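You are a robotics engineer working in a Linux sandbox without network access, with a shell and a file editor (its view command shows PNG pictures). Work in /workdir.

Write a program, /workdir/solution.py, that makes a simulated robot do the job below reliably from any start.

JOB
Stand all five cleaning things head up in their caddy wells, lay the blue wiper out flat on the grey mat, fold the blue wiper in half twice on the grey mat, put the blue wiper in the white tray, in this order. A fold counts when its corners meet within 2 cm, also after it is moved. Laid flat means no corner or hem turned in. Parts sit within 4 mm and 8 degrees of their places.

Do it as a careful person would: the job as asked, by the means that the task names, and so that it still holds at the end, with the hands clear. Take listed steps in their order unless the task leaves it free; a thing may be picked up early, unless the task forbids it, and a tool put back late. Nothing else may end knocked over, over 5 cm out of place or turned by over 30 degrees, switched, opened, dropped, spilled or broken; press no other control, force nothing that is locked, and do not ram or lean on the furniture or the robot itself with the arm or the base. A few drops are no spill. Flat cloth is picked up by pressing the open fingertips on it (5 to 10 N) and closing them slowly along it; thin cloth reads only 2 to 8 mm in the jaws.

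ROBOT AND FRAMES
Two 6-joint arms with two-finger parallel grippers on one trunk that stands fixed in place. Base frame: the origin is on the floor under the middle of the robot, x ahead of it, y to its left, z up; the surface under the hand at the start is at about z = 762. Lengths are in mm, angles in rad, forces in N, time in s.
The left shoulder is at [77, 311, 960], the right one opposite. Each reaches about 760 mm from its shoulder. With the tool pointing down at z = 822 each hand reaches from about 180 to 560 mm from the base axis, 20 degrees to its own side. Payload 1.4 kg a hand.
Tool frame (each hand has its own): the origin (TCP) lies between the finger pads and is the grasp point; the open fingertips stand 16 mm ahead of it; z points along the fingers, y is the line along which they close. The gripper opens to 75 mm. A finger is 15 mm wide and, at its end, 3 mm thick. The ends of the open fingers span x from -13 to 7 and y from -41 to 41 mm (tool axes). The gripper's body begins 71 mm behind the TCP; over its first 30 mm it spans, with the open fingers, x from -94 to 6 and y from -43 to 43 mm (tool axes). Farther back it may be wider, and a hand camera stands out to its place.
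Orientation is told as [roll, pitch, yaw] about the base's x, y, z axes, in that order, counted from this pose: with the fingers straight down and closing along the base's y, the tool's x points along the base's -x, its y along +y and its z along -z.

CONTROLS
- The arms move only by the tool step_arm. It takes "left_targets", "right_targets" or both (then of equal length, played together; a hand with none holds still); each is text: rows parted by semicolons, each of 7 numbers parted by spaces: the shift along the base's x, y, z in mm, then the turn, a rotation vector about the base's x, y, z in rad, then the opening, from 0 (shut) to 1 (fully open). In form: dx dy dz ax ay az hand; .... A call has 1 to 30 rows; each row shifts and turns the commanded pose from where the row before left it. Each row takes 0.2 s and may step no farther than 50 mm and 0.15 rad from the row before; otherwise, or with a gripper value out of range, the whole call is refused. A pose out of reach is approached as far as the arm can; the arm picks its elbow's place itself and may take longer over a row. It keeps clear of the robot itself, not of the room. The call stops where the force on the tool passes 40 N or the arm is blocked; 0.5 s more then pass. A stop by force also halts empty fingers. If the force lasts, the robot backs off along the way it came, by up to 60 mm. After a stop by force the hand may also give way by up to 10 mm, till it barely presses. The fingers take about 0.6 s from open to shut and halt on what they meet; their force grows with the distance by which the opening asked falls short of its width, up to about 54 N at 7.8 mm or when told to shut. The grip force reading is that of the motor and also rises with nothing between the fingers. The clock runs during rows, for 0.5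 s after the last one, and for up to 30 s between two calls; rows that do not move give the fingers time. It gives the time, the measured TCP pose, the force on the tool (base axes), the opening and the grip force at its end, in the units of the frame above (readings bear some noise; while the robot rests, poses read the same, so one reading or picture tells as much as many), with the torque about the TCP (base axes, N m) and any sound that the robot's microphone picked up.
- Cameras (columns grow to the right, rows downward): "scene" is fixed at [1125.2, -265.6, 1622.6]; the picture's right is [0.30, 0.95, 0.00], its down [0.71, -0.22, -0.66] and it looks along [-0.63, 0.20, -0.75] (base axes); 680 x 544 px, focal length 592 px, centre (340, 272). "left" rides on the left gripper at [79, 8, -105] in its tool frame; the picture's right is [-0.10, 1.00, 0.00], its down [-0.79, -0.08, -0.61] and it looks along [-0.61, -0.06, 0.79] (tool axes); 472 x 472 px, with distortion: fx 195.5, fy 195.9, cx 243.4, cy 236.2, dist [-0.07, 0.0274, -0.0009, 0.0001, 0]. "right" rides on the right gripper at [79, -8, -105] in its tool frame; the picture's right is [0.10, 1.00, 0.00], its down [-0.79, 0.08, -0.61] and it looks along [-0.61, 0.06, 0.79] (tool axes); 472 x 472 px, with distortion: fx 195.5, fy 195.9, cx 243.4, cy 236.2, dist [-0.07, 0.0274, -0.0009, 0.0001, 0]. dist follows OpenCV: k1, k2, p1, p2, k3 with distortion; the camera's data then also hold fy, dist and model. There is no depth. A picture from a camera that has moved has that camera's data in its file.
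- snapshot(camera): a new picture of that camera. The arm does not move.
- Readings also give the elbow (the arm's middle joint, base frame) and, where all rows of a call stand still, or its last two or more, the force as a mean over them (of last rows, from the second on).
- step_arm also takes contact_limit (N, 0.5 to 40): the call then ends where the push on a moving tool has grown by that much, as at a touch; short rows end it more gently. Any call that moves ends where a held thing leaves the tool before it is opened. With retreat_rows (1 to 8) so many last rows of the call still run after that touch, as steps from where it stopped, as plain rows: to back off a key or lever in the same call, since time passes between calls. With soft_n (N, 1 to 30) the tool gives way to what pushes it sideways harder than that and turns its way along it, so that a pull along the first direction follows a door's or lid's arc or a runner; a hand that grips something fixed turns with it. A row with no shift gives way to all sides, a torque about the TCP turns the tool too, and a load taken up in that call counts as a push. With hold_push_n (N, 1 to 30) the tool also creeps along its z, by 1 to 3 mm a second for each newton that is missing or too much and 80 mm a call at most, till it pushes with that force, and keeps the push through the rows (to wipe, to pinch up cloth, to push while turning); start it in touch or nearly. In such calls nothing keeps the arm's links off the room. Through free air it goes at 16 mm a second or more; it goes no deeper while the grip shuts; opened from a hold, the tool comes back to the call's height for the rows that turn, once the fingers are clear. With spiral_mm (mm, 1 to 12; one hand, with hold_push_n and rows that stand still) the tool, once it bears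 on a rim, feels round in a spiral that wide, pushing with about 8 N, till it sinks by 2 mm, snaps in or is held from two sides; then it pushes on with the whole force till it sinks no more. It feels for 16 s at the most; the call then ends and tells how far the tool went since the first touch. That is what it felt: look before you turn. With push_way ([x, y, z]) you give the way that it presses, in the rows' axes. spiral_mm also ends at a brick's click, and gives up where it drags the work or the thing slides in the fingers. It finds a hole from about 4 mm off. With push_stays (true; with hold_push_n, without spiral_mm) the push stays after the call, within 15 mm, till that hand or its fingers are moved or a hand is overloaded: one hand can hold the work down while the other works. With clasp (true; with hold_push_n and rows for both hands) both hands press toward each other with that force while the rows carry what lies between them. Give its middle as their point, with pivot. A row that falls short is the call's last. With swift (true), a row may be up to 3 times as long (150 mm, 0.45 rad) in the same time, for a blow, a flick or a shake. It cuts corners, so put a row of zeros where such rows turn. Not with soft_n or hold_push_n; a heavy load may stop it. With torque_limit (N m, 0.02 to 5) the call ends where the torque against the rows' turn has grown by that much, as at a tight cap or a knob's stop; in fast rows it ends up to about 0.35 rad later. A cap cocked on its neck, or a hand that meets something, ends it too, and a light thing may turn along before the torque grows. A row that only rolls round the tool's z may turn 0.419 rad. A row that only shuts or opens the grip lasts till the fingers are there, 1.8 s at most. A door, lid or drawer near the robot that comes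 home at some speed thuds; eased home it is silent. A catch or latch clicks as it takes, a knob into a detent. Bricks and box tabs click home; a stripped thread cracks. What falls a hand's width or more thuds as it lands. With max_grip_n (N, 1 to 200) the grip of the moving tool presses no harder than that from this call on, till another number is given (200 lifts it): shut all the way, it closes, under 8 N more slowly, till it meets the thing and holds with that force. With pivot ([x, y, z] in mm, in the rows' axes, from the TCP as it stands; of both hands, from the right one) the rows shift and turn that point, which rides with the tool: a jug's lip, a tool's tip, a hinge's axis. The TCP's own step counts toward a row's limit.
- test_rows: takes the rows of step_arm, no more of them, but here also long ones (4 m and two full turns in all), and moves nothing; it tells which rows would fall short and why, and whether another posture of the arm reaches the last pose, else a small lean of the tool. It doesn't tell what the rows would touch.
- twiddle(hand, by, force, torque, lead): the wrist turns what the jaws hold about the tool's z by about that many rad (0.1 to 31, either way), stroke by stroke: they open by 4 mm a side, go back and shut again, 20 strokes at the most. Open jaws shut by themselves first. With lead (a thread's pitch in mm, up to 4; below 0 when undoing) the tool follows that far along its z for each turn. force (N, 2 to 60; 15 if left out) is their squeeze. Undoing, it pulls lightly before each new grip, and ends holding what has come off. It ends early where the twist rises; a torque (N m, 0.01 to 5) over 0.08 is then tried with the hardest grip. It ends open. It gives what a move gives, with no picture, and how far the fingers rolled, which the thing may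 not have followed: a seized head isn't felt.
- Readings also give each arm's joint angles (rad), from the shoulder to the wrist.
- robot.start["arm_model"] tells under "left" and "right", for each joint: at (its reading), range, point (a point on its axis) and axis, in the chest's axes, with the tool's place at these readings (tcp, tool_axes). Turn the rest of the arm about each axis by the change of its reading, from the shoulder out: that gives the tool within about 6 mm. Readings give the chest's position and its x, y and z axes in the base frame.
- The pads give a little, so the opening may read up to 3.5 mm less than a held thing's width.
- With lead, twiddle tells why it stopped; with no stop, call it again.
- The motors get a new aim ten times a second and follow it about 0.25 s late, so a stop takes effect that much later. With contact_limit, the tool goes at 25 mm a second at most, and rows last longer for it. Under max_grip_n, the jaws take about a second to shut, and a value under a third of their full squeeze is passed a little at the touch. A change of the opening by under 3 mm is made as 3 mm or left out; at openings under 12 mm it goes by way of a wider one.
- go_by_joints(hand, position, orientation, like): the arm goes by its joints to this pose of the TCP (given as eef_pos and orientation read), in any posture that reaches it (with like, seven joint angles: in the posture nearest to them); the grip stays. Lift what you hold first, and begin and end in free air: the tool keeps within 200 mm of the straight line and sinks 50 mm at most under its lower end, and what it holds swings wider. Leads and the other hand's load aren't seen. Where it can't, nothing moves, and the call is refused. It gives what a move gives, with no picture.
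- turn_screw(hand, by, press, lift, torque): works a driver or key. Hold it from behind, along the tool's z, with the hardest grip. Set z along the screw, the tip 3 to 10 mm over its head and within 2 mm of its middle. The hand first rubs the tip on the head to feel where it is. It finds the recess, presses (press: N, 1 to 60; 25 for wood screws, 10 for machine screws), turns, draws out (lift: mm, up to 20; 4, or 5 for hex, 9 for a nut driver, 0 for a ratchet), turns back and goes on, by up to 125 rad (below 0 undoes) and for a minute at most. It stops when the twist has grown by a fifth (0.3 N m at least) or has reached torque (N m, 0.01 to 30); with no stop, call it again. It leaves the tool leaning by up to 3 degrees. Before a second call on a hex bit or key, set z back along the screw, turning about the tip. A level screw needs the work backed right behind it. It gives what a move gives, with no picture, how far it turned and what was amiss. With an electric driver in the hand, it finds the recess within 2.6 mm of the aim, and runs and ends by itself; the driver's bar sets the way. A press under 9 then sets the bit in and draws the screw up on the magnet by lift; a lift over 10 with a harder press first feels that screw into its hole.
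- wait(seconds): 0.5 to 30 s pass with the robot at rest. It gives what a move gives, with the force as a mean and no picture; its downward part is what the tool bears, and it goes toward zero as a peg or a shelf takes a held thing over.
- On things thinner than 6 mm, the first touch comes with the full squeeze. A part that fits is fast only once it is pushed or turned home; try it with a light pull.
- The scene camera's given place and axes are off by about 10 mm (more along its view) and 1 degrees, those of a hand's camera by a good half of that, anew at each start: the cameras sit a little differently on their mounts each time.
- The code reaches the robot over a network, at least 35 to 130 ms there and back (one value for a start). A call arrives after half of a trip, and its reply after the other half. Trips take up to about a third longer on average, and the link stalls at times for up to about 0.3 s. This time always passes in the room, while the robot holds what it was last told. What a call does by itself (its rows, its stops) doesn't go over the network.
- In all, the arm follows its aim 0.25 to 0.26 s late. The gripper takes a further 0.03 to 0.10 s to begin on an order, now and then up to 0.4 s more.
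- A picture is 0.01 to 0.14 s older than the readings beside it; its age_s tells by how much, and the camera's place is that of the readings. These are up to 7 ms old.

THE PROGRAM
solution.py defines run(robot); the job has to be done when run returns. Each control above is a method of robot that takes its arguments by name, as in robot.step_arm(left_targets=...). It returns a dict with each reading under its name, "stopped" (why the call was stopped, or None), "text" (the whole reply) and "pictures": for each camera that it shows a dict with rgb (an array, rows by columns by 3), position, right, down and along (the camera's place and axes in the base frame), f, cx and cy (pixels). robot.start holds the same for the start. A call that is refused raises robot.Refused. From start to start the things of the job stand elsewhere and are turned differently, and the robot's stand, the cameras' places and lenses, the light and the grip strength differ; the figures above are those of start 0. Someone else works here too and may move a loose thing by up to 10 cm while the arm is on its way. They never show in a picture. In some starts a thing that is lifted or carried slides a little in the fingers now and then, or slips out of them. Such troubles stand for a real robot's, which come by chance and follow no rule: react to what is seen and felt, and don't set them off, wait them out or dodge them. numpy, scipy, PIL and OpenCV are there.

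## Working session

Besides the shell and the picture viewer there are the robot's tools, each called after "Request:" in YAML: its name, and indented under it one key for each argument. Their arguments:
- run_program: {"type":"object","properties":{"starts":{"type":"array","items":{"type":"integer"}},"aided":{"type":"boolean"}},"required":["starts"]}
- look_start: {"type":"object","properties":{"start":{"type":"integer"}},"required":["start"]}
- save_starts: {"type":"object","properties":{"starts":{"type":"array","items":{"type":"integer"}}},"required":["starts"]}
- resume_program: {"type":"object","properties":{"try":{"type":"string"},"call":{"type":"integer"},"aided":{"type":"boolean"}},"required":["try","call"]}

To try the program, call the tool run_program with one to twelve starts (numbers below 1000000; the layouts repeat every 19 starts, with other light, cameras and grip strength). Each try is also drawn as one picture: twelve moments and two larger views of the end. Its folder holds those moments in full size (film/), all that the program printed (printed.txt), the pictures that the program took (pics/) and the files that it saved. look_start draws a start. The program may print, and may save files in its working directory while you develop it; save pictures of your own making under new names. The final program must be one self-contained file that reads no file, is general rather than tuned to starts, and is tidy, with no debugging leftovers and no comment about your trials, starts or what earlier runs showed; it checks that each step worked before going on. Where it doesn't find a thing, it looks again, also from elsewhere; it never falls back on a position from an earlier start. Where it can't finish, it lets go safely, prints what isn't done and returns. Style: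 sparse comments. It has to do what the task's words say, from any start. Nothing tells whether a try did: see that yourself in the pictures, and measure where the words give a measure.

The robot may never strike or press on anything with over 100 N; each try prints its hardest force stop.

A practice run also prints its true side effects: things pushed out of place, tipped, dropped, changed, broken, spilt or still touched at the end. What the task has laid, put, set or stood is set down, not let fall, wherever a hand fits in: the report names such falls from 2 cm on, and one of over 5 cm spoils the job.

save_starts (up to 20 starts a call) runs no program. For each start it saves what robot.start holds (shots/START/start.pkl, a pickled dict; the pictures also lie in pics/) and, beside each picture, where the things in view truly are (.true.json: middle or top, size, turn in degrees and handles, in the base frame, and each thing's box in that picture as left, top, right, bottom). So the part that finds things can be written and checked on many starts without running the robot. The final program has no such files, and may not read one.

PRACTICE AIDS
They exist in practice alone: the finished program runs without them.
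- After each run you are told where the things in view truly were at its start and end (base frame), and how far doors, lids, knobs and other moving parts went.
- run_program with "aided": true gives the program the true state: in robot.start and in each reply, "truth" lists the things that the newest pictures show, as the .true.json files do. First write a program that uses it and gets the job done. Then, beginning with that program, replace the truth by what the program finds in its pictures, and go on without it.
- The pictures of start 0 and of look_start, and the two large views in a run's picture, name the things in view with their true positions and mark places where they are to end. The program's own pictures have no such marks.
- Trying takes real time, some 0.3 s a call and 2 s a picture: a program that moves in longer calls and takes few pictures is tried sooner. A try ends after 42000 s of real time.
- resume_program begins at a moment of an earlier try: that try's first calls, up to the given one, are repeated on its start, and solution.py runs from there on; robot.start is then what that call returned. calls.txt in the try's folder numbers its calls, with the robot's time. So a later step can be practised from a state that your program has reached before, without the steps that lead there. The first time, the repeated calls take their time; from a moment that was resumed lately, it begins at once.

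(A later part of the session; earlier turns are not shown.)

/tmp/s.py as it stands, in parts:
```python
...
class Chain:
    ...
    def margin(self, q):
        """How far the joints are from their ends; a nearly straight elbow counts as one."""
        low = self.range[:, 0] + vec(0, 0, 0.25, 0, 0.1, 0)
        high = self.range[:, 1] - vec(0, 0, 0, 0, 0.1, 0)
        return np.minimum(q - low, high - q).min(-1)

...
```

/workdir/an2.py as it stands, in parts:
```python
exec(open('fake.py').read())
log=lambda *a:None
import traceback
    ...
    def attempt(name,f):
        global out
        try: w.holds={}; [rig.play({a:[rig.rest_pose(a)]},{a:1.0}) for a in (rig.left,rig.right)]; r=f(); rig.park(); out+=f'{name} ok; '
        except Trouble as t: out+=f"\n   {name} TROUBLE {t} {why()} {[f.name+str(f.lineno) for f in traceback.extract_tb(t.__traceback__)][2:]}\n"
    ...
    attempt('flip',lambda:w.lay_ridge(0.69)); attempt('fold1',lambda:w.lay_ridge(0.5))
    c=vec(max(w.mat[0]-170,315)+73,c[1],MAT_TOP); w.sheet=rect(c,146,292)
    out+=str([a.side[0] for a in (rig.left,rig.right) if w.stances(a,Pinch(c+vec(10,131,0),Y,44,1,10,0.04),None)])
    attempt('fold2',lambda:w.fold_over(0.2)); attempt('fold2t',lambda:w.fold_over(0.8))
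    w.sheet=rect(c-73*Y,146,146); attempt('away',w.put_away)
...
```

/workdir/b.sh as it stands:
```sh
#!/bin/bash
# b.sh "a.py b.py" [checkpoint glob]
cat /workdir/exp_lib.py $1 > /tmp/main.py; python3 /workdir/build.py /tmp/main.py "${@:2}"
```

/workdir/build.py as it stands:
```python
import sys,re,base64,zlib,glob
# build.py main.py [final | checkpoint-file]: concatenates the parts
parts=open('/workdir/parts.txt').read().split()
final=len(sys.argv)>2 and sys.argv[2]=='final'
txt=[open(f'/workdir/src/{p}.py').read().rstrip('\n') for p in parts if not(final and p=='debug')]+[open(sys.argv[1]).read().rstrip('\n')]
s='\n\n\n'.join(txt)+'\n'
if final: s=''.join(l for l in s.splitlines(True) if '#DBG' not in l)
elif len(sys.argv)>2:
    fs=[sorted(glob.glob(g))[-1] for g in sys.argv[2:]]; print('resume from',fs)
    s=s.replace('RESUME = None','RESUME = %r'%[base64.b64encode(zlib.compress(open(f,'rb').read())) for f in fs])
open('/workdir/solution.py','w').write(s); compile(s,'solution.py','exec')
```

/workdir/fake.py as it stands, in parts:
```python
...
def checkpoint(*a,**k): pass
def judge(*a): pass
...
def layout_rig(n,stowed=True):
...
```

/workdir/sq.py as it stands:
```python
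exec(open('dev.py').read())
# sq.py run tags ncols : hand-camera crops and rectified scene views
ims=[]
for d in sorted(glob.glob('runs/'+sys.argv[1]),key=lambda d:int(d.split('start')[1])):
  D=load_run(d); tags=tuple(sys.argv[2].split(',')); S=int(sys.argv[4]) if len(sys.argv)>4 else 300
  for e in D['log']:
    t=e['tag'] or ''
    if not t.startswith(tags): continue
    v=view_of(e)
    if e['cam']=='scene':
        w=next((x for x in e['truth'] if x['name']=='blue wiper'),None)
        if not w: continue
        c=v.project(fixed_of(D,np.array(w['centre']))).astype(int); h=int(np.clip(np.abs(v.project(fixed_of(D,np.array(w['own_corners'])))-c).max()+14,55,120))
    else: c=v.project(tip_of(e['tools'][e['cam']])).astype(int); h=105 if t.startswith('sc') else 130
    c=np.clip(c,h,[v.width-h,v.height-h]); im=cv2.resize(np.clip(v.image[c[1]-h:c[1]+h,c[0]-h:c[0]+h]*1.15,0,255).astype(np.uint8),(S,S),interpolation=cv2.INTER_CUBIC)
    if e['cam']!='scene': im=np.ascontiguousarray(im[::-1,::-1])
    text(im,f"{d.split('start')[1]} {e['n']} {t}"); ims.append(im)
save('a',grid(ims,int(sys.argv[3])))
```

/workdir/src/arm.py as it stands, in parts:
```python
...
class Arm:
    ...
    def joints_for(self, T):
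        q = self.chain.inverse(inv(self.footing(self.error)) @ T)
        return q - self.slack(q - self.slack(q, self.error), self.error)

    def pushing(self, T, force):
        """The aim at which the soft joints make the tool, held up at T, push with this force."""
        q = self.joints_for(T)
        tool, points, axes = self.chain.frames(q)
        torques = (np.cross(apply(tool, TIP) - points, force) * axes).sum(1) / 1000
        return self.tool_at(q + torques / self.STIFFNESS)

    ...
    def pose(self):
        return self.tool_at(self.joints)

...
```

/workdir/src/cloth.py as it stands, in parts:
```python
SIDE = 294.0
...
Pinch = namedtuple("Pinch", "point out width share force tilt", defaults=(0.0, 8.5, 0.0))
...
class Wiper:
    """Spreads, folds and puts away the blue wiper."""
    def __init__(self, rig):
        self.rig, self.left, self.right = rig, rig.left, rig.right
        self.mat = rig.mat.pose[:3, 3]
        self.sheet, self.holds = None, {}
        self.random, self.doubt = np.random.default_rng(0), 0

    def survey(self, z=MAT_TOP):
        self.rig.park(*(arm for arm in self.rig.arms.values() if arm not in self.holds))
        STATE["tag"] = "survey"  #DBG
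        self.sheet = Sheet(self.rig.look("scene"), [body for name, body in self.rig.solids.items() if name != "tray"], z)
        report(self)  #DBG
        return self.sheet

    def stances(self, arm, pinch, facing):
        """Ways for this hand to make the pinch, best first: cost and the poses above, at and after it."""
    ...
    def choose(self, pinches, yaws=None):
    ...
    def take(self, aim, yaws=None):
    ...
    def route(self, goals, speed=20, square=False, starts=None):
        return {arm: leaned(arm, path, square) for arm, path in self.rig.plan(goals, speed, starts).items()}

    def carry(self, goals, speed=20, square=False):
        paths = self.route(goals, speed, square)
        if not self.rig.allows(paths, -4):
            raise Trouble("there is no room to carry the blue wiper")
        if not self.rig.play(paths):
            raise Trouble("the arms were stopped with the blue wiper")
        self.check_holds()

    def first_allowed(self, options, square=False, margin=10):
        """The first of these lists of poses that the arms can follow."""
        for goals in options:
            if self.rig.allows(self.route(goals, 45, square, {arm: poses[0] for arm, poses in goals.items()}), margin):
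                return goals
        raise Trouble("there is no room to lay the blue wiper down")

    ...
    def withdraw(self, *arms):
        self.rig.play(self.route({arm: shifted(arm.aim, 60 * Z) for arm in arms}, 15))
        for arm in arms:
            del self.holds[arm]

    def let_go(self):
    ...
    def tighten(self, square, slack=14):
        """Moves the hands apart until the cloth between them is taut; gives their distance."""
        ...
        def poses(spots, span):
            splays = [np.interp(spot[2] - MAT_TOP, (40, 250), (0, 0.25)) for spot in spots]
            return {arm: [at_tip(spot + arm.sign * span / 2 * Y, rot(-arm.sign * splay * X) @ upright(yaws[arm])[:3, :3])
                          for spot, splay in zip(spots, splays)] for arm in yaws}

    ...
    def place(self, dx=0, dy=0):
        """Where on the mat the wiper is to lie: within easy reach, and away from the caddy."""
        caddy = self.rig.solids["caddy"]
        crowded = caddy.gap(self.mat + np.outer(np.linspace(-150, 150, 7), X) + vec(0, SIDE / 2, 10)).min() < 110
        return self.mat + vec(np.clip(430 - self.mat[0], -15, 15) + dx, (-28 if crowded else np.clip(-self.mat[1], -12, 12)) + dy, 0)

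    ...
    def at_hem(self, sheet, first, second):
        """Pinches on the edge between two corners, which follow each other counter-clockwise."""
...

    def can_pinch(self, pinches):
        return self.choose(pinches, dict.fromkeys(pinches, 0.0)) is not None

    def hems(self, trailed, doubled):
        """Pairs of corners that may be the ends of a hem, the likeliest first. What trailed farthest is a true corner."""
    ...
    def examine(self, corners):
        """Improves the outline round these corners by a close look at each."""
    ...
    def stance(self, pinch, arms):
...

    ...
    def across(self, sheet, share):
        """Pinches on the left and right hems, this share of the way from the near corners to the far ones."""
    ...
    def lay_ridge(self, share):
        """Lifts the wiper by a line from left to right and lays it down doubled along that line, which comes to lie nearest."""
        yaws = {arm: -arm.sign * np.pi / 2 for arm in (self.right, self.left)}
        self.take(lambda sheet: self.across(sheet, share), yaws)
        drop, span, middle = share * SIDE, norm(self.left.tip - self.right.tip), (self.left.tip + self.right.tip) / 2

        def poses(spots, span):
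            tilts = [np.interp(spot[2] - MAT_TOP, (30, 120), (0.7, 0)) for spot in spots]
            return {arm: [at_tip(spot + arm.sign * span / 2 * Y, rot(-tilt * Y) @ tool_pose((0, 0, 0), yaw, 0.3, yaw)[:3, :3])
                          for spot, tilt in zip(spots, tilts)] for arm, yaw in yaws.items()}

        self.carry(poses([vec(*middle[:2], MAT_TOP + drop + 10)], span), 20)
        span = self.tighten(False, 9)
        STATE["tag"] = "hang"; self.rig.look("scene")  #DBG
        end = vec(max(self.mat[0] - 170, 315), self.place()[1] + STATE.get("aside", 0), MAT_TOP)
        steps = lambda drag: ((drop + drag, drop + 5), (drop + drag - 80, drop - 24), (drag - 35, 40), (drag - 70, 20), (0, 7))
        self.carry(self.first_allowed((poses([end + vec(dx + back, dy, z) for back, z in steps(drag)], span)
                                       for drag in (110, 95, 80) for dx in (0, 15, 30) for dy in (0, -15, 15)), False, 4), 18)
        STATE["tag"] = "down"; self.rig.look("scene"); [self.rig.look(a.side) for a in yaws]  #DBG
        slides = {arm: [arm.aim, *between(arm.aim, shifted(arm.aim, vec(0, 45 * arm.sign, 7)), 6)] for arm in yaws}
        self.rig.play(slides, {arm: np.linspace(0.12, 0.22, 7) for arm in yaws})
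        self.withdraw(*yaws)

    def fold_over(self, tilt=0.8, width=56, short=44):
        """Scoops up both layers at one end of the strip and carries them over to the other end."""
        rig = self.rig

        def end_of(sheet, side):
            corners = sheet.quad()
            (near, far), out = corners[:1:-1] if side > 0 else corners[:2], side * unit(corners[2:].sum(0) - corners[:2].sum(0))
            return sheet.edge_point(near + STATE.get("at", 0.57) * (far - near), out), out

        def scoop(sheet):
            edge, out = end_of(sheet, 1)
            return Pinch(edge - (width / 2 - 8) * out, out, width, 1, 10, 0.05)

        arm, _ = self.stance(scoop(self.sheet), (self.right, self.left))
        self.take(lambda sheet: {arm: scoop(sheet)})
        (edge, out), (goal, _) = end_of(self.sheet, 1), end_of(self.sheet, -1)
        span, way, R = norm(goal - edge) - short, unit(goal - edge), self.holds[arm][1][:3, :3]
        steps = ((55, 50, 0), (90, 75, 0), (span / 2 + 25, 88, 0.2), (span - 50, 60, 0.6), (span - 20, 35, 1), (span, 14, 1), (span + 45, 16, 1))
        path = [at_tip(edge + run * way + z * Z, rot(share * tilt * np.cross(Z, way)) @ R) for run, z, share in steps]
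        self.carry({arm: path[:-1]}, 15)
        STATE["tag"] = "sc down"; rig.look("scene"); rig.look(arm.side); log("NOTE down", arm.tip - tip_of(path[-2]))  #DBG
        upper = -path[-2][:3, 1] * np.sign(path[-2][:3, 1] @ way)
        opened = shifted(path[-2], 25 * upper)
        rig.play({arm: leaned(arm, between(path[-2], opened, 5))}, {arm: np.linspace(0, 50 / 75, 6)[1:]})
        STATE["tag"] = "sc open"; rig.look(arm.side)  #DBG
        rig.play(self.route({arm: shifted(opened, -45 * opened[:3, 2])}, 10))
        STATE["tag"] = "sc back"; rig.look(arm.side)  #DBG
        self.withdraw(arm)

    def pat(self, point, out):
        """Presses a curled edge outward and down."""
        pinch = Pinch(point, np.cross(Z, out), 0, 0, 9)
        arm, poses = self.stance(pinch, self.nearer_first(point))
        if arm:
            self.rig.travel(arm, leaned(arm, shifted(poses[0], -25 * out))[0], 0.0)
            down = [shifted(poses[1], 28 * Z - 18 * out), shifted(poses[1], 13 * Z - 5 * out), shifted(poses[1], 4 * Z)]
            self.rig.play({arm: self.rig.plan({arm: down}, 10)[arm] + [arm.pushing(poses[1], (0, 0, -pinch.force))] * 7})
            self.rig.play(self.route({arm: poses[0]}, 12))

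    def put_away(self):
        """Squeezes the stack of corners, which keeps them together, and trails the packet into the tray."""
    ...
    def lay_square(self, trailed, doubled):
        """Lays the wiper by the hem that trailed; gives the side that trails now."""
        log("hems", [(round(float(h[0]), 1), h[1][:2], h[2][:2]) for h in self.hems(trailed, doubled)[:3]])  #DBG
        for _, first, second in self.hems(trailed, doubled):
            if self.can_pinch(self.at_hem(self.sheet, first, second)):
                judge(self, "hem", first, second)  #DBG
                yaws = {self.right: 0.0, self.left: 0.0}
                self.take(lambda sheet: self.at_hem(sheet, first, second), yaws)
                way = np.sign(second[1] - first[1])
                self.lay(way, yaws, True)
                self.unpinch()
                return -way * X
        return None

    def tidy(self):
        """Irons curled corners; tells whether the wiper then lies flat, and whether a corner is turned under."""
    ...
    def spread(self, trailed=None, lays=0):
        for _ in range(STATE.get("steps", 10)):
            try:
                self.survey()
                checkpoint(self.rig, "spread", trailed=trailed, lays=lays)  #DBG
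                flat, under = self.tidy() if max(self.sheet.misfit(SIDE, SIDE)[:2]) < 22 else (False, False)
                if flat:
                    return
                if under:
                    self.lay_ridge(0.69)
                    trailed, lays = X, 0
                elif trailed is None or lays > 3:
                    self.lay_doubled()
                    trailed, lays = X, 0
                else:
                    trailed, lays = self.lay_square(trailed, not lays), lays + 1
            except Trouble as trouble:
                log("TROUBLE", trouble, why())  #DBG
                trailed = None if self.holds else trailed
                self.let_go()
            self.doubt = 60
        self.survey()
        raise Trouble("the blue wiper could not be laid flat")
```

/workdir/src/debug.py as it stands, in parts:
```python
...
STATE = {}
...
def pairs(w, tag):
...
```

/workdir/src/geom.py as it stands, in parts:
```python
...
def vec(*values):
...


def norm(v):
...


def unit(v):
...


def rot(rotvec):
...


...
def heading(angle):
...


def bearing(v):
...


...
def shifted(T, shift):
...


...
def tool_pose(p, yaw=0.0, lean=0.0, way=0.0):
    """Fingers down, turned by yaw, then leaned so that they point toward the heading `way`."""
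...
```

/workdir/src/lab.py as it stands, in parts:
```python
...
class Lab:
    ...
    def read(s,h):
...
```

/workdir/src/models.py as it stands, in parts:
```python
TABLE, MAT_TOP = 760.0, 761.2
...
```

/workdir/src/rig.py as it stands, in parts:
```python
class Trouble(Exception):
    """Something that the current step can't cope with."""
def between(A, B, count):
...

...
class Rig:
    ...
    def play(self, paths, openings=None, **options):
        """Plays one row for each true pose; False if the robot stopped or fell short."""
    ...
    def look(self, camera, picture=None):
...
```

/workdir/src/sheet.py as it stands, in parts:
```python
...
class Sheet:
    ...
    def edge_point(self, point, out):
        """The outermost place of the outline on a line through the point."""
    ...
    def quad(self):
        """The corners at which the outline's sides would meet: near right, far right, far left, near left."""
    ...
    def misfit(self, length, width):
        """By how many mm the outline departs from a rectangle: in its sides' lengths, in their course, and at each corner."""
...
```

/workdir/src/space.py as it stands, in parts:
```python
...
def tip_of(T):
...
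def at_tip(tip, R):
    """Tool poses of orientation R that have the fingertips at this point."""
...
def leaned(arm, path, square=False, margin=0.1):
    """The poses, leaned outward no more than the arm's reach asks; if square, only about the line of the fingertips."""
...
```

View /workdir/v/a.png

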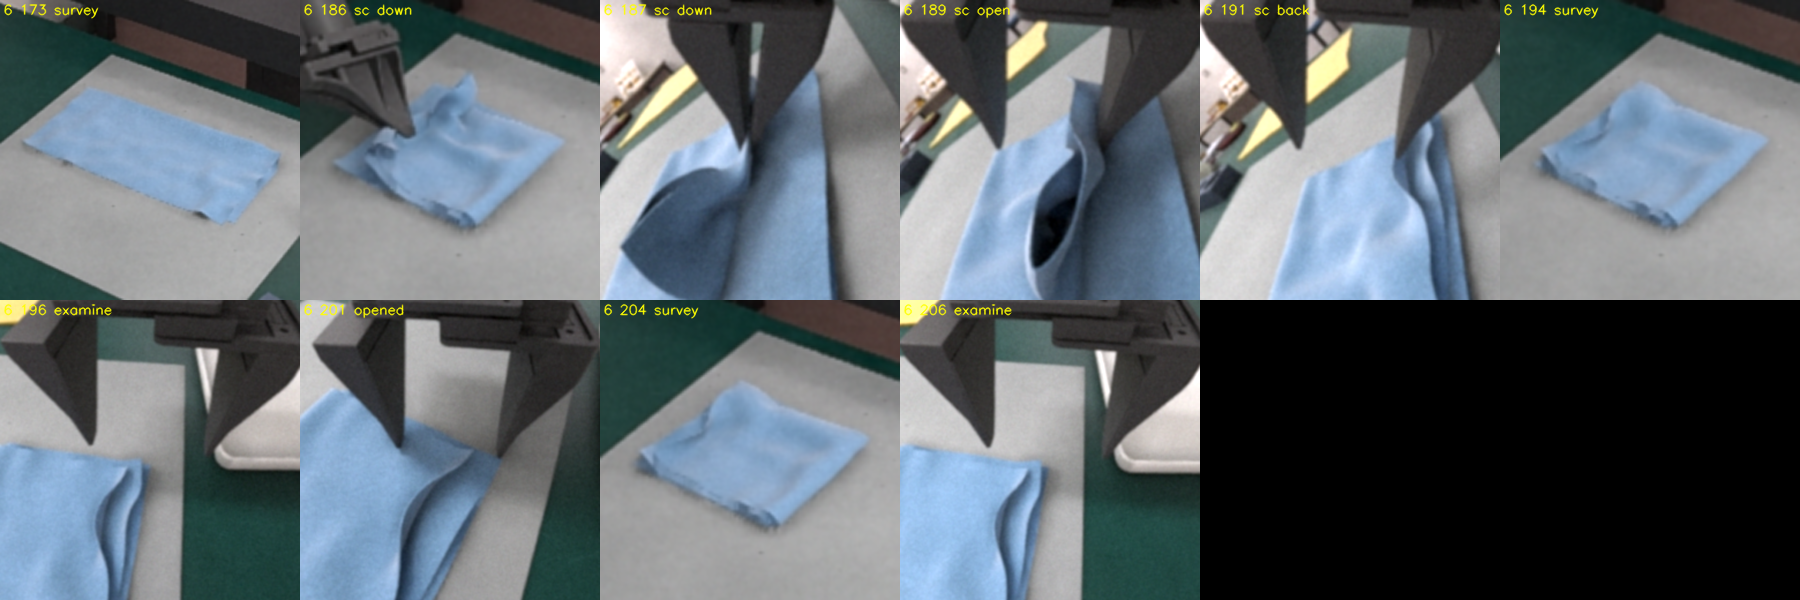

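```bash
cd /workdir && python3 - <<'EOF'
s=open('src/cloth.py').read()
s=s.replace("def fold_over(self, tilt=0.8, width=56, short=44):","def fold_over(self, tilt=0.8, width=56, short=44, high=14):")
s=s.replace("steps = ((55, 50, 0), (90, 75, 0), (span / 2 + 25, 88, 0.2), (span - 50, 60, 0.6), (span - 20, 35, 1), (span, 14, 1), (span + 45, 16, 1))",
"steps = ((55, 50, 0), (90, 75, 0.1), (span / 2 + 25, 88, 0.5), (span - 50, 65, 0.9), (span - 20, high + 18, 1), (span, high, 1), (span + 45, 16, 1))")
open('src/cloth.py','w').write(s)
EOF
cat > exp_i.py <<'EOF'
def main(rig):
    w = Wiper(rig); w.survey(MAT_TOP + 2); pairs(w, 'half')
    w.fold_over(1.15, 56, 44, 30); w.survey(MAT_TOP + 4); pairs(w, 'quarter')
    q = w.sheet.quad(); w.examine(q[1:2])
    w.pat(q[1] + vec(-22, 22, 0), -Y); w.survey(MAT_TOP + 4); pairs(w, 'patted')
    w.examine(q[1:2])
EOF
./b.sh exp_i.py 'runs/045_start6/cp_*half.pkl'
```

```text
resume from ['runs/045_start6/cp_0172_half.pkl']
```

Request:
resume_program:
  try: "045_start6"
  call: 172
  aided: true

```text
start 6: the program ran to its end; ended at 321 s after 31 calls; force stops 0; side effects: none; picture: runs/051_start6/film.png
truly, at the start (base frame, mm): cleaning caddy middle [584.0, 328.0, 778.0], turned 80.0 degrees; alcohol dispenser middle [381.0, 247.0, 806.0], turned -101.0 degrees; swab tube middle [445.0, 327.0, 803.0], turned 67.0 degrees; flux pen middle [197.0, 372.0, 768.0], turned -179.0 degrees; board brush middle [283.0, 325.0, 776.0], turned -1.0 degrees; cleaning gel bottle middle [290.0, 440.0, 804.0], turned 176.0 degrees; blue wiper middle [300.0, -296.0, 782.0], its own corners [[245.0, -243.0, 761.0], [271.0, -364.0, 768.0], [300.0, -360.0, 782.0], [360.0, -226.0, 760.0]], 27% lying open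; grey mat top [405.0, 0.0, 762.0], turned -90.0 degrees; wiper tray top [564.0, -329.0, 764.0], turned -85.0 degrees; white plastic bag middle [631.0, 610.0, 788.0]
truly, at the end (base frame, mm): cleaning caddy middle [584.0, 328.0, 778.0], turned 80.0 degrees; alcohol dispenser middle [381.0, 247.0, 806.0], turned -101.0 degrees; swab tube middle [445.0, 327.0, 803.0], turned 67.0 degrees; flux pen middle [197.0, 372.0, 768.0], turned -179.0 degrees; board brush middle [283.0, 325.0, 776.0], turned -1.0 degrees; cleaning gel bottle middle [290.0, 440.0, 804.0], turned 176.0 degrees; blue wiper middle [373.0, -95.0, 765.0], its own corners [[432.0, -160.0, 772.0], [436.0, -169.0, 775.0], [445.0, -170.0, 765.0], [411.0, -140.0, 763.0]], 26% lying open; grey mat top [405.0, 0.0, 762.0], turned -90.0 degrees; wiper tray top [564.0, -329.0, 764.0], turned -85.0 degrees; white tray middle [564.0, -329.0, 772.0], turned -85.0 degrees
```

```bash
cd /workdir && grep -h "NOTE\|PAIRS\|stopped\|Trouble\|Error" runs/051_start6/dbg.txt | cut -c1-300; rm -f v/a.png; python3 sq.py 051_start6 sc,examine,opened 6 300
```

```text
[271 #173] PAIRS half [14. 47.] xy [14. 47.] rel [[0, 0, 2], [10, -10, 2], [13, -302, 7], [-18, -267, 2]]
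[293 #187] NOTE down [-0.4  1.2  0.1]
[301 #194] PAIRS quarter [11. 19. 30. 16. 40. 46.] xy [10. 17. 28. 10. 38. 45.] rel [[0, 0, 13], [3, -10, 17], [13, -11, 5], [-22, 18, 2]]
[317 #201] PAIRS patted [10. 18. 30. 13. 40. 45.] xy [10. 16. 29.  9. 38. 45.] rel [[0, 0, 11], [4, -9, 14], [13, -10, 4], [-21, 20, 2]]
```

View /workdir/v/a.png

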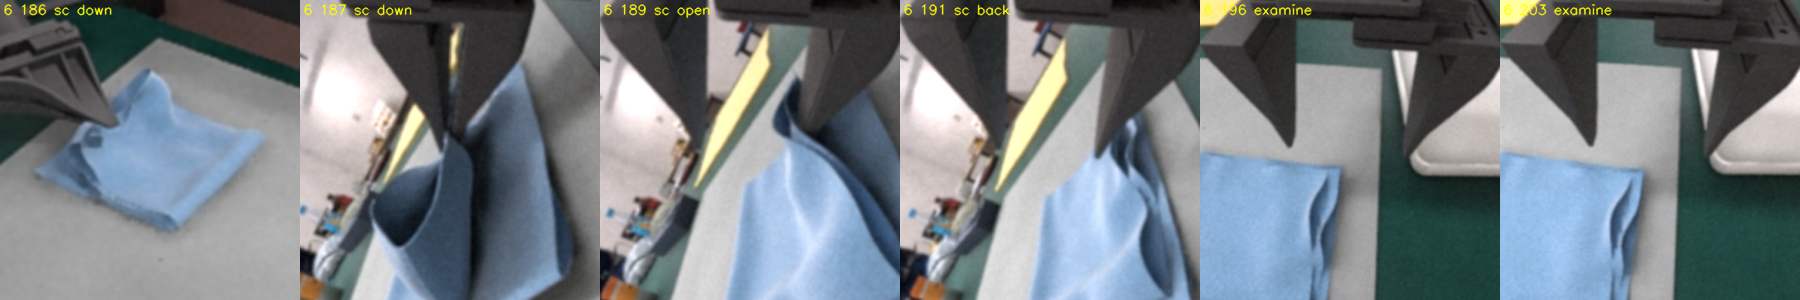

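```bash
cd /workdir
python3 - <<'EOF'
s=open('src/cloth.py').read()
a=s.index('        self.carry(poses([vec(*middle[:2], MAT_TOP + drop + 10)], span), 20)'); b=s.index('    def pat(self')
s=s[:a]+'''        self.carry(poses([vec(*middle[:2], MAT_TOP + drop + 10)], span), 20)
        span = self.tighten(False) + 5
        STATE["tag"] = "hang"; self.rig.look("scene"); [self.rig.look(a.side) for a in yaws]  #DBG

        def lay(drag, end):
            steps = ((drop + drag, drop + 5), (drop + drag - 80, drop - 24), (drag - 35, 40), (drag - 70, 20), (0, 7))
            paths = poses([end + vec(back, 0, z) for back, z in steps], span)
            return {arm: [*path, shifted(path[-1], vec(0, 45 * arm.sign, 7))] for arm, path in paths.items()}

        end = vec(max(self.mat[0] - 170, 315), min(self.place()[1], self.mat[1] - np.clip(self.mat[1] / 2, -12, 42)), MAT_TOP)
        paths = self.first_allowed((lay(drag, end + vec(dx, dy, 0)) for drag in (110, 95, 80) for dx in (0, 15, 30) for dy in (0, 15, -10, 30)), False, 4)
        self.carry({arm: path[:-1] for arm, path in paths.items()}, 18)
        STATE["tag"] = "down"; self.rig.look("scene"); [self.rig.look(a.side) for a in yaws]  #DBG
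        self.rig.play(self.route({arm: [arm.aim, path[-1]] for arm, path in paths.items()}, 8), dict.fromkeys(paths, 0.2))
        self.withdraw(*yaws)

    def fold_over(self):
        """Scoops up both layers at one end of the strip and carries them over to the other end."""
        rig, width = self.rig, 56

        def end_of(sheet, side):
            corners = sheet.quad()
            (near, far), out = corners[:1:-1] if side > 0 else corners[:2], side * unit(corners[2:].sum(0) - corners[:2].sum(0))
            return sheet.edge_point(far + 63 * unit(near - far), out), out

        def scoop(sheet):
            edge, out = end_of(sheet, 1)
            return Pinch(edge - (width / 2 - 8) * out, out, width, 1, 10, 0.05)

        def arc(tilt, R):
            (edge, out), (goal, _) = end_of(self.sheet, 1), end_of(self.sheet, -1)
            span, way = norm(goal - edge) - 42, unit(goal - edge)
            steps = ((55, 50, 0), (90, 75, 0.1), (span / 2 + 25, 88, 0.5), (span - 50, 65, 0.9), (span - 20, 48, 1), (span, 30, 1))
            path = [at_tip(edge + run * way + z * Z, rot(share * tilt * np.cross(Z, way)) @ R) for run, z, share in steps]
            opened = shifted(path[-1], 25 * path[-1][:3, 1] * np.sign(path[-1][2, 1]))
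            return [*path, opened, shifted(opened, -45 * opened[:3, 2])]

        arm, _ = self.stance(scoop(self.sheet), (self.right, self.left))
        if not arm:
            raise Trouble("the hands can't get at the end of the folded wiper")
        self.take(lambda sheet: {arm: scoop(sheet)})
        *path, opened, back = self.first_allowed({arm: arc(tilt, self.holds[arm][1][:3, :3])} for tilt in (1.15, 1.0, 0.85, 0.7, 0.5))[arm]
        self.carry({arm: path}, 15)
        STATE["tag"] = "sc down"; rig.look("scene"); rig.look(arm.side); log("NOTE", arm.side[0], "tilt %.2f" % np.arcsin(abs(arm.pose[2, 1])), arm.tip - tip_of(path[-1]))  #DBG
        rig.play({arm: leaned(arm, between(path[-1], opened, 5))}, {arm: np.linspace(0, 50 / 75, 6)[1:]})
        rig.play(self.route({arm: back}, 10))
        self.withdraw(arm)

'''+s[b:]
s=s.replace('''        self.rig.play(self.route({arm: shifted(arm.aim, 60 * Z) for arm in arms}, 15))
        for arm in arms:
            del self.holds[arm]
''','''        openings = {arm: np.maximum(arm.opening, (0, 0, 0.3, 0.6)) for arm in arms}
        self.rig.play({arm: leaned(arm, between(arm.aim, shifted(arm.aim, 60 * Z), 4)) for arm in arms}, openings)
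        for arm in arms:
            del self.holds[arm]
''')
s=s.replace('''                flat, under = self.tidy() if max(self.sheet.misfit(SIDE, SIDE)[:2]) < 22 else (False, False)
''','''                fresh = trailed is not None and trailed[0] > 0
                flat, under = self.tidy() if fresh and max(self.sheet.misfit(SIDE, SIDE)[:2]) < 22 else (False, False)
''')
open('src/cloth.py','w').write(s)
s=open('an2.py').read()
s=s.replace("c=vec(max(w.mat[0]-170,315)+73,c[1],MAT_TOP)","c=vec(max(w.mat[0]-170,315)+73,min(c[1], w.mat[1] - np.clip(w.mat[1] / 2, -12, 42)),MAT_TOP)")
s=s.replace("attempt('fold2',lambda:w.fold_over(0.2)); attempt('fold2t',lambda:w.fold_over(0.8))","attempt('fold2',w.fold_over); out+=str(NOTES[-1:])")
s=s.replace("log=lambda *a:None","NOTES=[]\nlog=lambda *a:NOTES.append(a[1:3]) if a[0]=='NOTE' else None").replace("Pinch(c+vec(10,131,0),Y,44,1,10,0.04)","Pinch(c+vec(10,126,0),Y,56,1,10,0.05)")
open('an2.py','w').write(s)
EOF
time python3 an2.py 2>&1 | cut -c1-260
```

```text
0 mat [455. -50.] tray [ 600. -375.] exam ok; i i i i flip ok; fold1 ok; ['l', 'r']fold2 ok; [('r', 'tilt 1.10')]away ok; 
1 mat [ 455. -100.] tray [ 635. -425.] exam ok; i i i i flip ok; fold1 ok; ['l', 'r']fold2 ok; [('r', 'tilt 1.10')]away ok; 
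2 mat [405. -50.] tray [ 571. -380.] exam ok; i i i i flip ok; fold1 ok; ['l', 'r']fold2 ok; [('r', 'tilt 1.10')]away ok; 
3 mat [405.  50.] tray [ 628. -277.] exam ok; i i i i flip ok; fold1 ok; ['l', 'r']fold2 ok; [('r', 'tilt 1.10')]away ok; 
4 mat [505.  50.] tray [ 668. -266.] exam ok; i i i i flip ok; fold1 ok; ['l', 'r']fold2 ok; [('r', 'tilt 1.10')]away ok; 
5 mat [505.   0.] tray [ 650. -325.] exam ok; i i i i flip ok; fold1 ok; ['l', 'r']fold2 ok; [('r', 'tilt 1.10')]away ok; 
6 mat [405.   0.] tray [ 564. -329.] exam ok; i i i i flip ok; fold1 ok; ['l', 'r']fold2 ok; [('r', 'tilt 1.10')]away ok; 
7 mat [405. 100.] tray [ 618. -209.] exam ok; i i i i flip ok; fold1 ok; ['l']fold2 ok; [('l', 'tilt 0.26')]away ok; 
8 mat [455.  50.] tray [ 631. -288.] exam ok; i i i i flip ok; fold1 ok; ['l', 'r']fold2 ok; [('r', 'tilt 1.10')]away ok; 
9 mat [455. 100.] tray [ 611. -238.] exam ok; i i i i flip ok; fold1 ok; ['l']fold2 ok; [('l', 'tilt 0.26')]away ok; 
10 mat [455.   0.] tray [ 613. -331.] exam ok; i i i i flip ok; fold1 ok; ['l', 'r']fold2 ok; [('r', 'tilt 1.10')]away ok; 
11 mat [405.   0.] tray [ 629. -331.] exam ok; i i i i flip ok; fold1 ok; ['l', 'r']fold2 ok; [('r', 'tilt 1.10')]away ok; 
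12 mat [405.  50.] tray [ 582. -269.] exam ok; i i i i flip ok; fold1 ok; ['l', 'r']fold2 ok; [('r', 'tilt 1.10')]away ok; 
13 mat [505.   0.] tray [ 698. -326.] exam ok; i i i i flip ok; fold1 ok; ['l', 'r']fold2 ok; [('r', 'tilt 1.10')]away ok; 
14 mat [405.  50.] tray [ 571. -282.] exam ok; i i i i flip ok; fold1 ok; ['l', 'r']fold2 ok; [('r', 'tilt 1.10')]away ok; 
15 mat [455.  50.] tray [ 669. -261.] exam ok; i i i i flip ok; fold1 ok; ['l', 'r']fold2 ok; [('r', 'tilt 1.10')]away ok; 
16 mat [ 505. -100.] tray [ 650. -425.] exam ok; i i i i flip ok; fold1 ok; ['l', 'r']fold2 ok; [('r', 'tilt 1.10')]away ok; 
17 mat [405. -50.] tray [ 588. -368.] exam ok; i i i i flip ok; fold1 ok; ['l', 'r']fold2 ok; [('r', 'tilt 1.10')]away ok; 
18 mat [ 455. -100.] tray [ 618. -421.] exam ok; i i i i 
   flip TROUBLE the hands can't get at the blue wiper l reach 0.24 22/23 j3 beam 68 room 68 alcohol dispenser apart 258 ['lay_ridge329', 'take74', 'approach58']
fold1 ok; ['l', 'r']fold2 ok; [('r', 'tilt 1.10')]away ok; 
real	0m53.915s
user	0m53.946s
sys	0m0.153s
```

```bash
cd /workdir && cat > /tmp/t.py <<'EOF'
exec(open('fake.py').read())
for st in (7,9,3):
    rig=layout_rig(st); w=Wiper(rig); arm=rig.right
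    print(st, rig.solids['caddy'].pose[:2,3], np.degrees(bearing(rig.solids['caddy'].pose[:3,0])))
    for y in ((204-20,) if st!=3 else (171-20,)):
      for turn in (0,0.15,0.3,0.45):
        out=heading(np.pi/2+turn); yaw=turn
        row=[]
        for lean in (0.3,0.4,0.5,0.6,0.7):
            T=at_tip(vec(398,y,MAT_TOP),rot(0.05*np.cross(Z,out))@tool_pose((0,0,0),yaw,lean,yaw)[:3,:3])
            poses=np.array([shifted(T,65*Z),T,arm.pushing(T,-10*Z)])
            row.append(arm.chain.margin(arm.joints_for(poses)).round(2).tolist())
        print(y,turn,row)
EOF
python3 /tmp/t.py
```

```text
7 [527. 471.] -147.0
184 0 [[-1.05, -1.05, 0.9], [-1.05, -1.05, 0.9], [-1.05, -0.9, 0.76], [-0.77, -0.38, 0.23], [-0.24, 0.2, 0.24]]
184 0.15 [[-1.05, -1.05, 0.9], [-1.05, -1.05, 0.9], [-0.86, -0.45, 0.3], [-0.18, 0.26, 0.3], [0.41, 0.54, 0.58]]
184 0.3 [[-1.05, -1.05, 0.9], [-1.05, -0.83, 0.68], [-0.45, -0.0, 0.04], [0.34, 0.5, 0.54], [0.63, 0.72, 0.76]]
184 0.45 [[-1.05, -1.05, 0.9], [-0.99, -0.57, 0.41], [-0.11, 0.32, 0.36], [0.52, 0.64, 0.68], [0.77, 0.85, 0.89]]
9 [579. 476.] 77.0
184 0 [[-1.05, -1.05, 0.9], [-1.05, -1.05, 0.9], [-1.05, -0.91, 0.77], [-0.78, -0.39, 0.24], [-0.24, 0.2, 0.24]]
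184 0.15 [[-1.05, -1.05, 0.9], [-1.05, -1.05, 0.9], [-0.87, -0.46, 0.31], [-0.19, 0.26, 0.3], [0.4, 0.54, 0.58]]
184 0.3 [[-1.05, -1.05, 0.9], [-1.05, -0.83, 0.69], [-0.46, -0.05, -0.01], [0.33, 0.5, 0.54], [0.62, 0.72, 0.76]]
184 0.45 [[-1.05, -1.05, 0.9], [-1.0, -0.57, 0.42], [-0.11, 0.32, 0.36], [0.52, 0.64, 0.68], [0.77, 0.85, 0.89]]
3 [514. 508.] 103.0
151 0 [[-1.05, -0.91, 0.76], [-0.76, -0.32, 0.18], [-0.19, 0.29, 0.33], [0.36, 0.52, 0.56], [0.57, 0.68, 0.72]]
151 0.15 [[-1.05, -0.71, 0.56], [-0.45, 0.08, 0.12], [0.29, 0.49, 0.53], [0.58, 0.7, 0.74], [0.77, 0.86, 0.9]]
151 0.3 [[-0.98, -0.53, 0.38], [-0.16, 0.31, 0.35], [0.47, 0.62, 0.66], [0.72, 0.82, 0.86], [0.91, 0.96, 1.01]]
151 0.45 [[-0.81, -0.36, 0.22], [0.18, 0.43, 0.46], [0.59, 0.71, 0.75], [0.83, 0.92, 0.96], [1.01, 1.05, 1.05]]
```

```bash
cd /workdir && python3 - <<'EOF'
s=open('src/cloth.py').read()
s=s.replace('''        def scoop(sheet):
            edge, out = end_of(sheet, 1)
            return Pinch(edge - (width / 2 - 8) * out, out, width, 1, 10, 0.05)
''','''        def scoop(sheet, turn):
            edge, out = end_of(sheet, 1)
            return {arm: Pinch(edge - (width / 2 - 8) * rot(turn * Z) @ out, rot(turn * Z) @ out, width, 1, 10, 0.05)}
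''').replace("rig, width = self.rig, 56","rig, arm, width = self.rig, self.right, 56")
s=s.replace('''        arm, _ = self.stance(scoop(self.sheet), (self.right, self.left))
        if not arm:
            raise Trouble("the hands can't get at the end of the folded wiper")
        self.take(lambda sheet: {arm: scoop(sheet)})
''','''        turn = next((turn for turn in (0, 0.15) if len(self.stances(arm, scoop(self.sheet, turn)[arm], 0.0)) > 1), 0.3)
        self.take(lambda sheet: scoop(sheet, turn), {arm: 0.0})
''')
s=s.replace('''    def can_pinch(self, pinches):
        return self.choose(pinches, dict.fromkeys(pinches, 0.0)) is not None

''','')
s=s.replace("if self.can_pinch(self.at_hem(self.sheet, first, second)):\n                judge(self, \"hem\", first, second)  #DBG\n                yaws = {self.right: 0.0, self.left: 0.0}\n",
 "if self.choose(self.at_hem(self.sheet, first, second), yaws):\n                judge(self, \"hem\", first, second)  #DBG\n")
s=s.replace("        for _, first, second in self.hems(trailed, doubled):\n","        yaws = {self.right: 0.0, self.left: 0.0}\n        for _, first, second in self.hems(trailed, doubled):\n")
s=s.replace("        yaws = {arm: -arm.sign * np.pi / 2 for arm in (self.right, self.left)}\n        self.take(lambda sheet: self.across(sheet, share), yaws)","        yaws = self.sideways\n        self.take(lambda sheet: self.across(sheet, share), yaws)")
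s=s.replace("        self.sheet, self.holds = None, {}\n","        self.sideways = {arm: -arm.sign * np.pi / 2 for arm in (self.right, self.left)}\n        self.sheet, self.holds = None, {}\n")
s=s.replace("                if under:\n","                if under and self.choose(self.across(self.sheet, 0.69), self.sideways):\n")
open('src/cloth.py','w').write(s)
EOF
cat > exp_c.py <<'EOF'
def measure(w, tag, a, b, z):
    w.survey(MAT_TOP + z); pairs(w, tag); q = w.sheet.quad()
    log('NOTE sides', np.linalg.norm(q - np.roll(q, -1, 0), axis=1).round(), np.hstack(w.sheet.misfit(a, b)).round())
def main(rig):
    STATE['steps'] = 7
    w = Wiper(rig); w.spread(STATE['more'].get('trailed'), STATE['more'].get('lays', 0)); checkpoint(rig, 'flat')
    w.lay_ridge(0.5); measure(w, 'half', SIDE, SIDE / 2, 2); checkpoint(rig, 'half')
    w.fold_over(); measure(w, 'quarter', SIDE / 2, SIDE / 2, 4)
    q = w.sheet.quad(); w.examine(q[1:2]); w.pat(q[1] + vec(-22, 20, 0), -Y); measure(w, 'patted', SIDE / 2, SIDE / 2, 4); checkpoint(rig, 'quarter')
    w.put_away(); w.survey(MAT_TOP + 6); pairs(w, 'tray')
EOF
sed -i "s/attempt('fold2',w.fold_over)/attempt('fold2',w.fold_over)/" an2.py; python3 an2.py 2>&1 | grep -v "tilt 1.1" | cut -c1-260; ./b.sh exp_c.py
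```

```text
7 mat [405. 100.] tray [ 618. -209.] exam ok; i i i i flip ok; fold1 ok; ['l']fold2 ok; [('r', 'tilt 0.89')]away ok; 
9 mat [455. 100.] tray [ 611. -238.] exam ok; i i i i flip ok; fold1 ok; ['l']fold2 ok; [('r', 'tilt 0.89')]away ok; 
18 mat [ 455. -100.] tray [ 618. -421.] exam ok; i i i i 
   flip TROUBLE the hands can't get at the blue wiper l reach 0.24 22/23 j3 beam 68 room 68 alcohol dispenser apart 258 ['lay_ridge327', 'take75', 'approach59']
```

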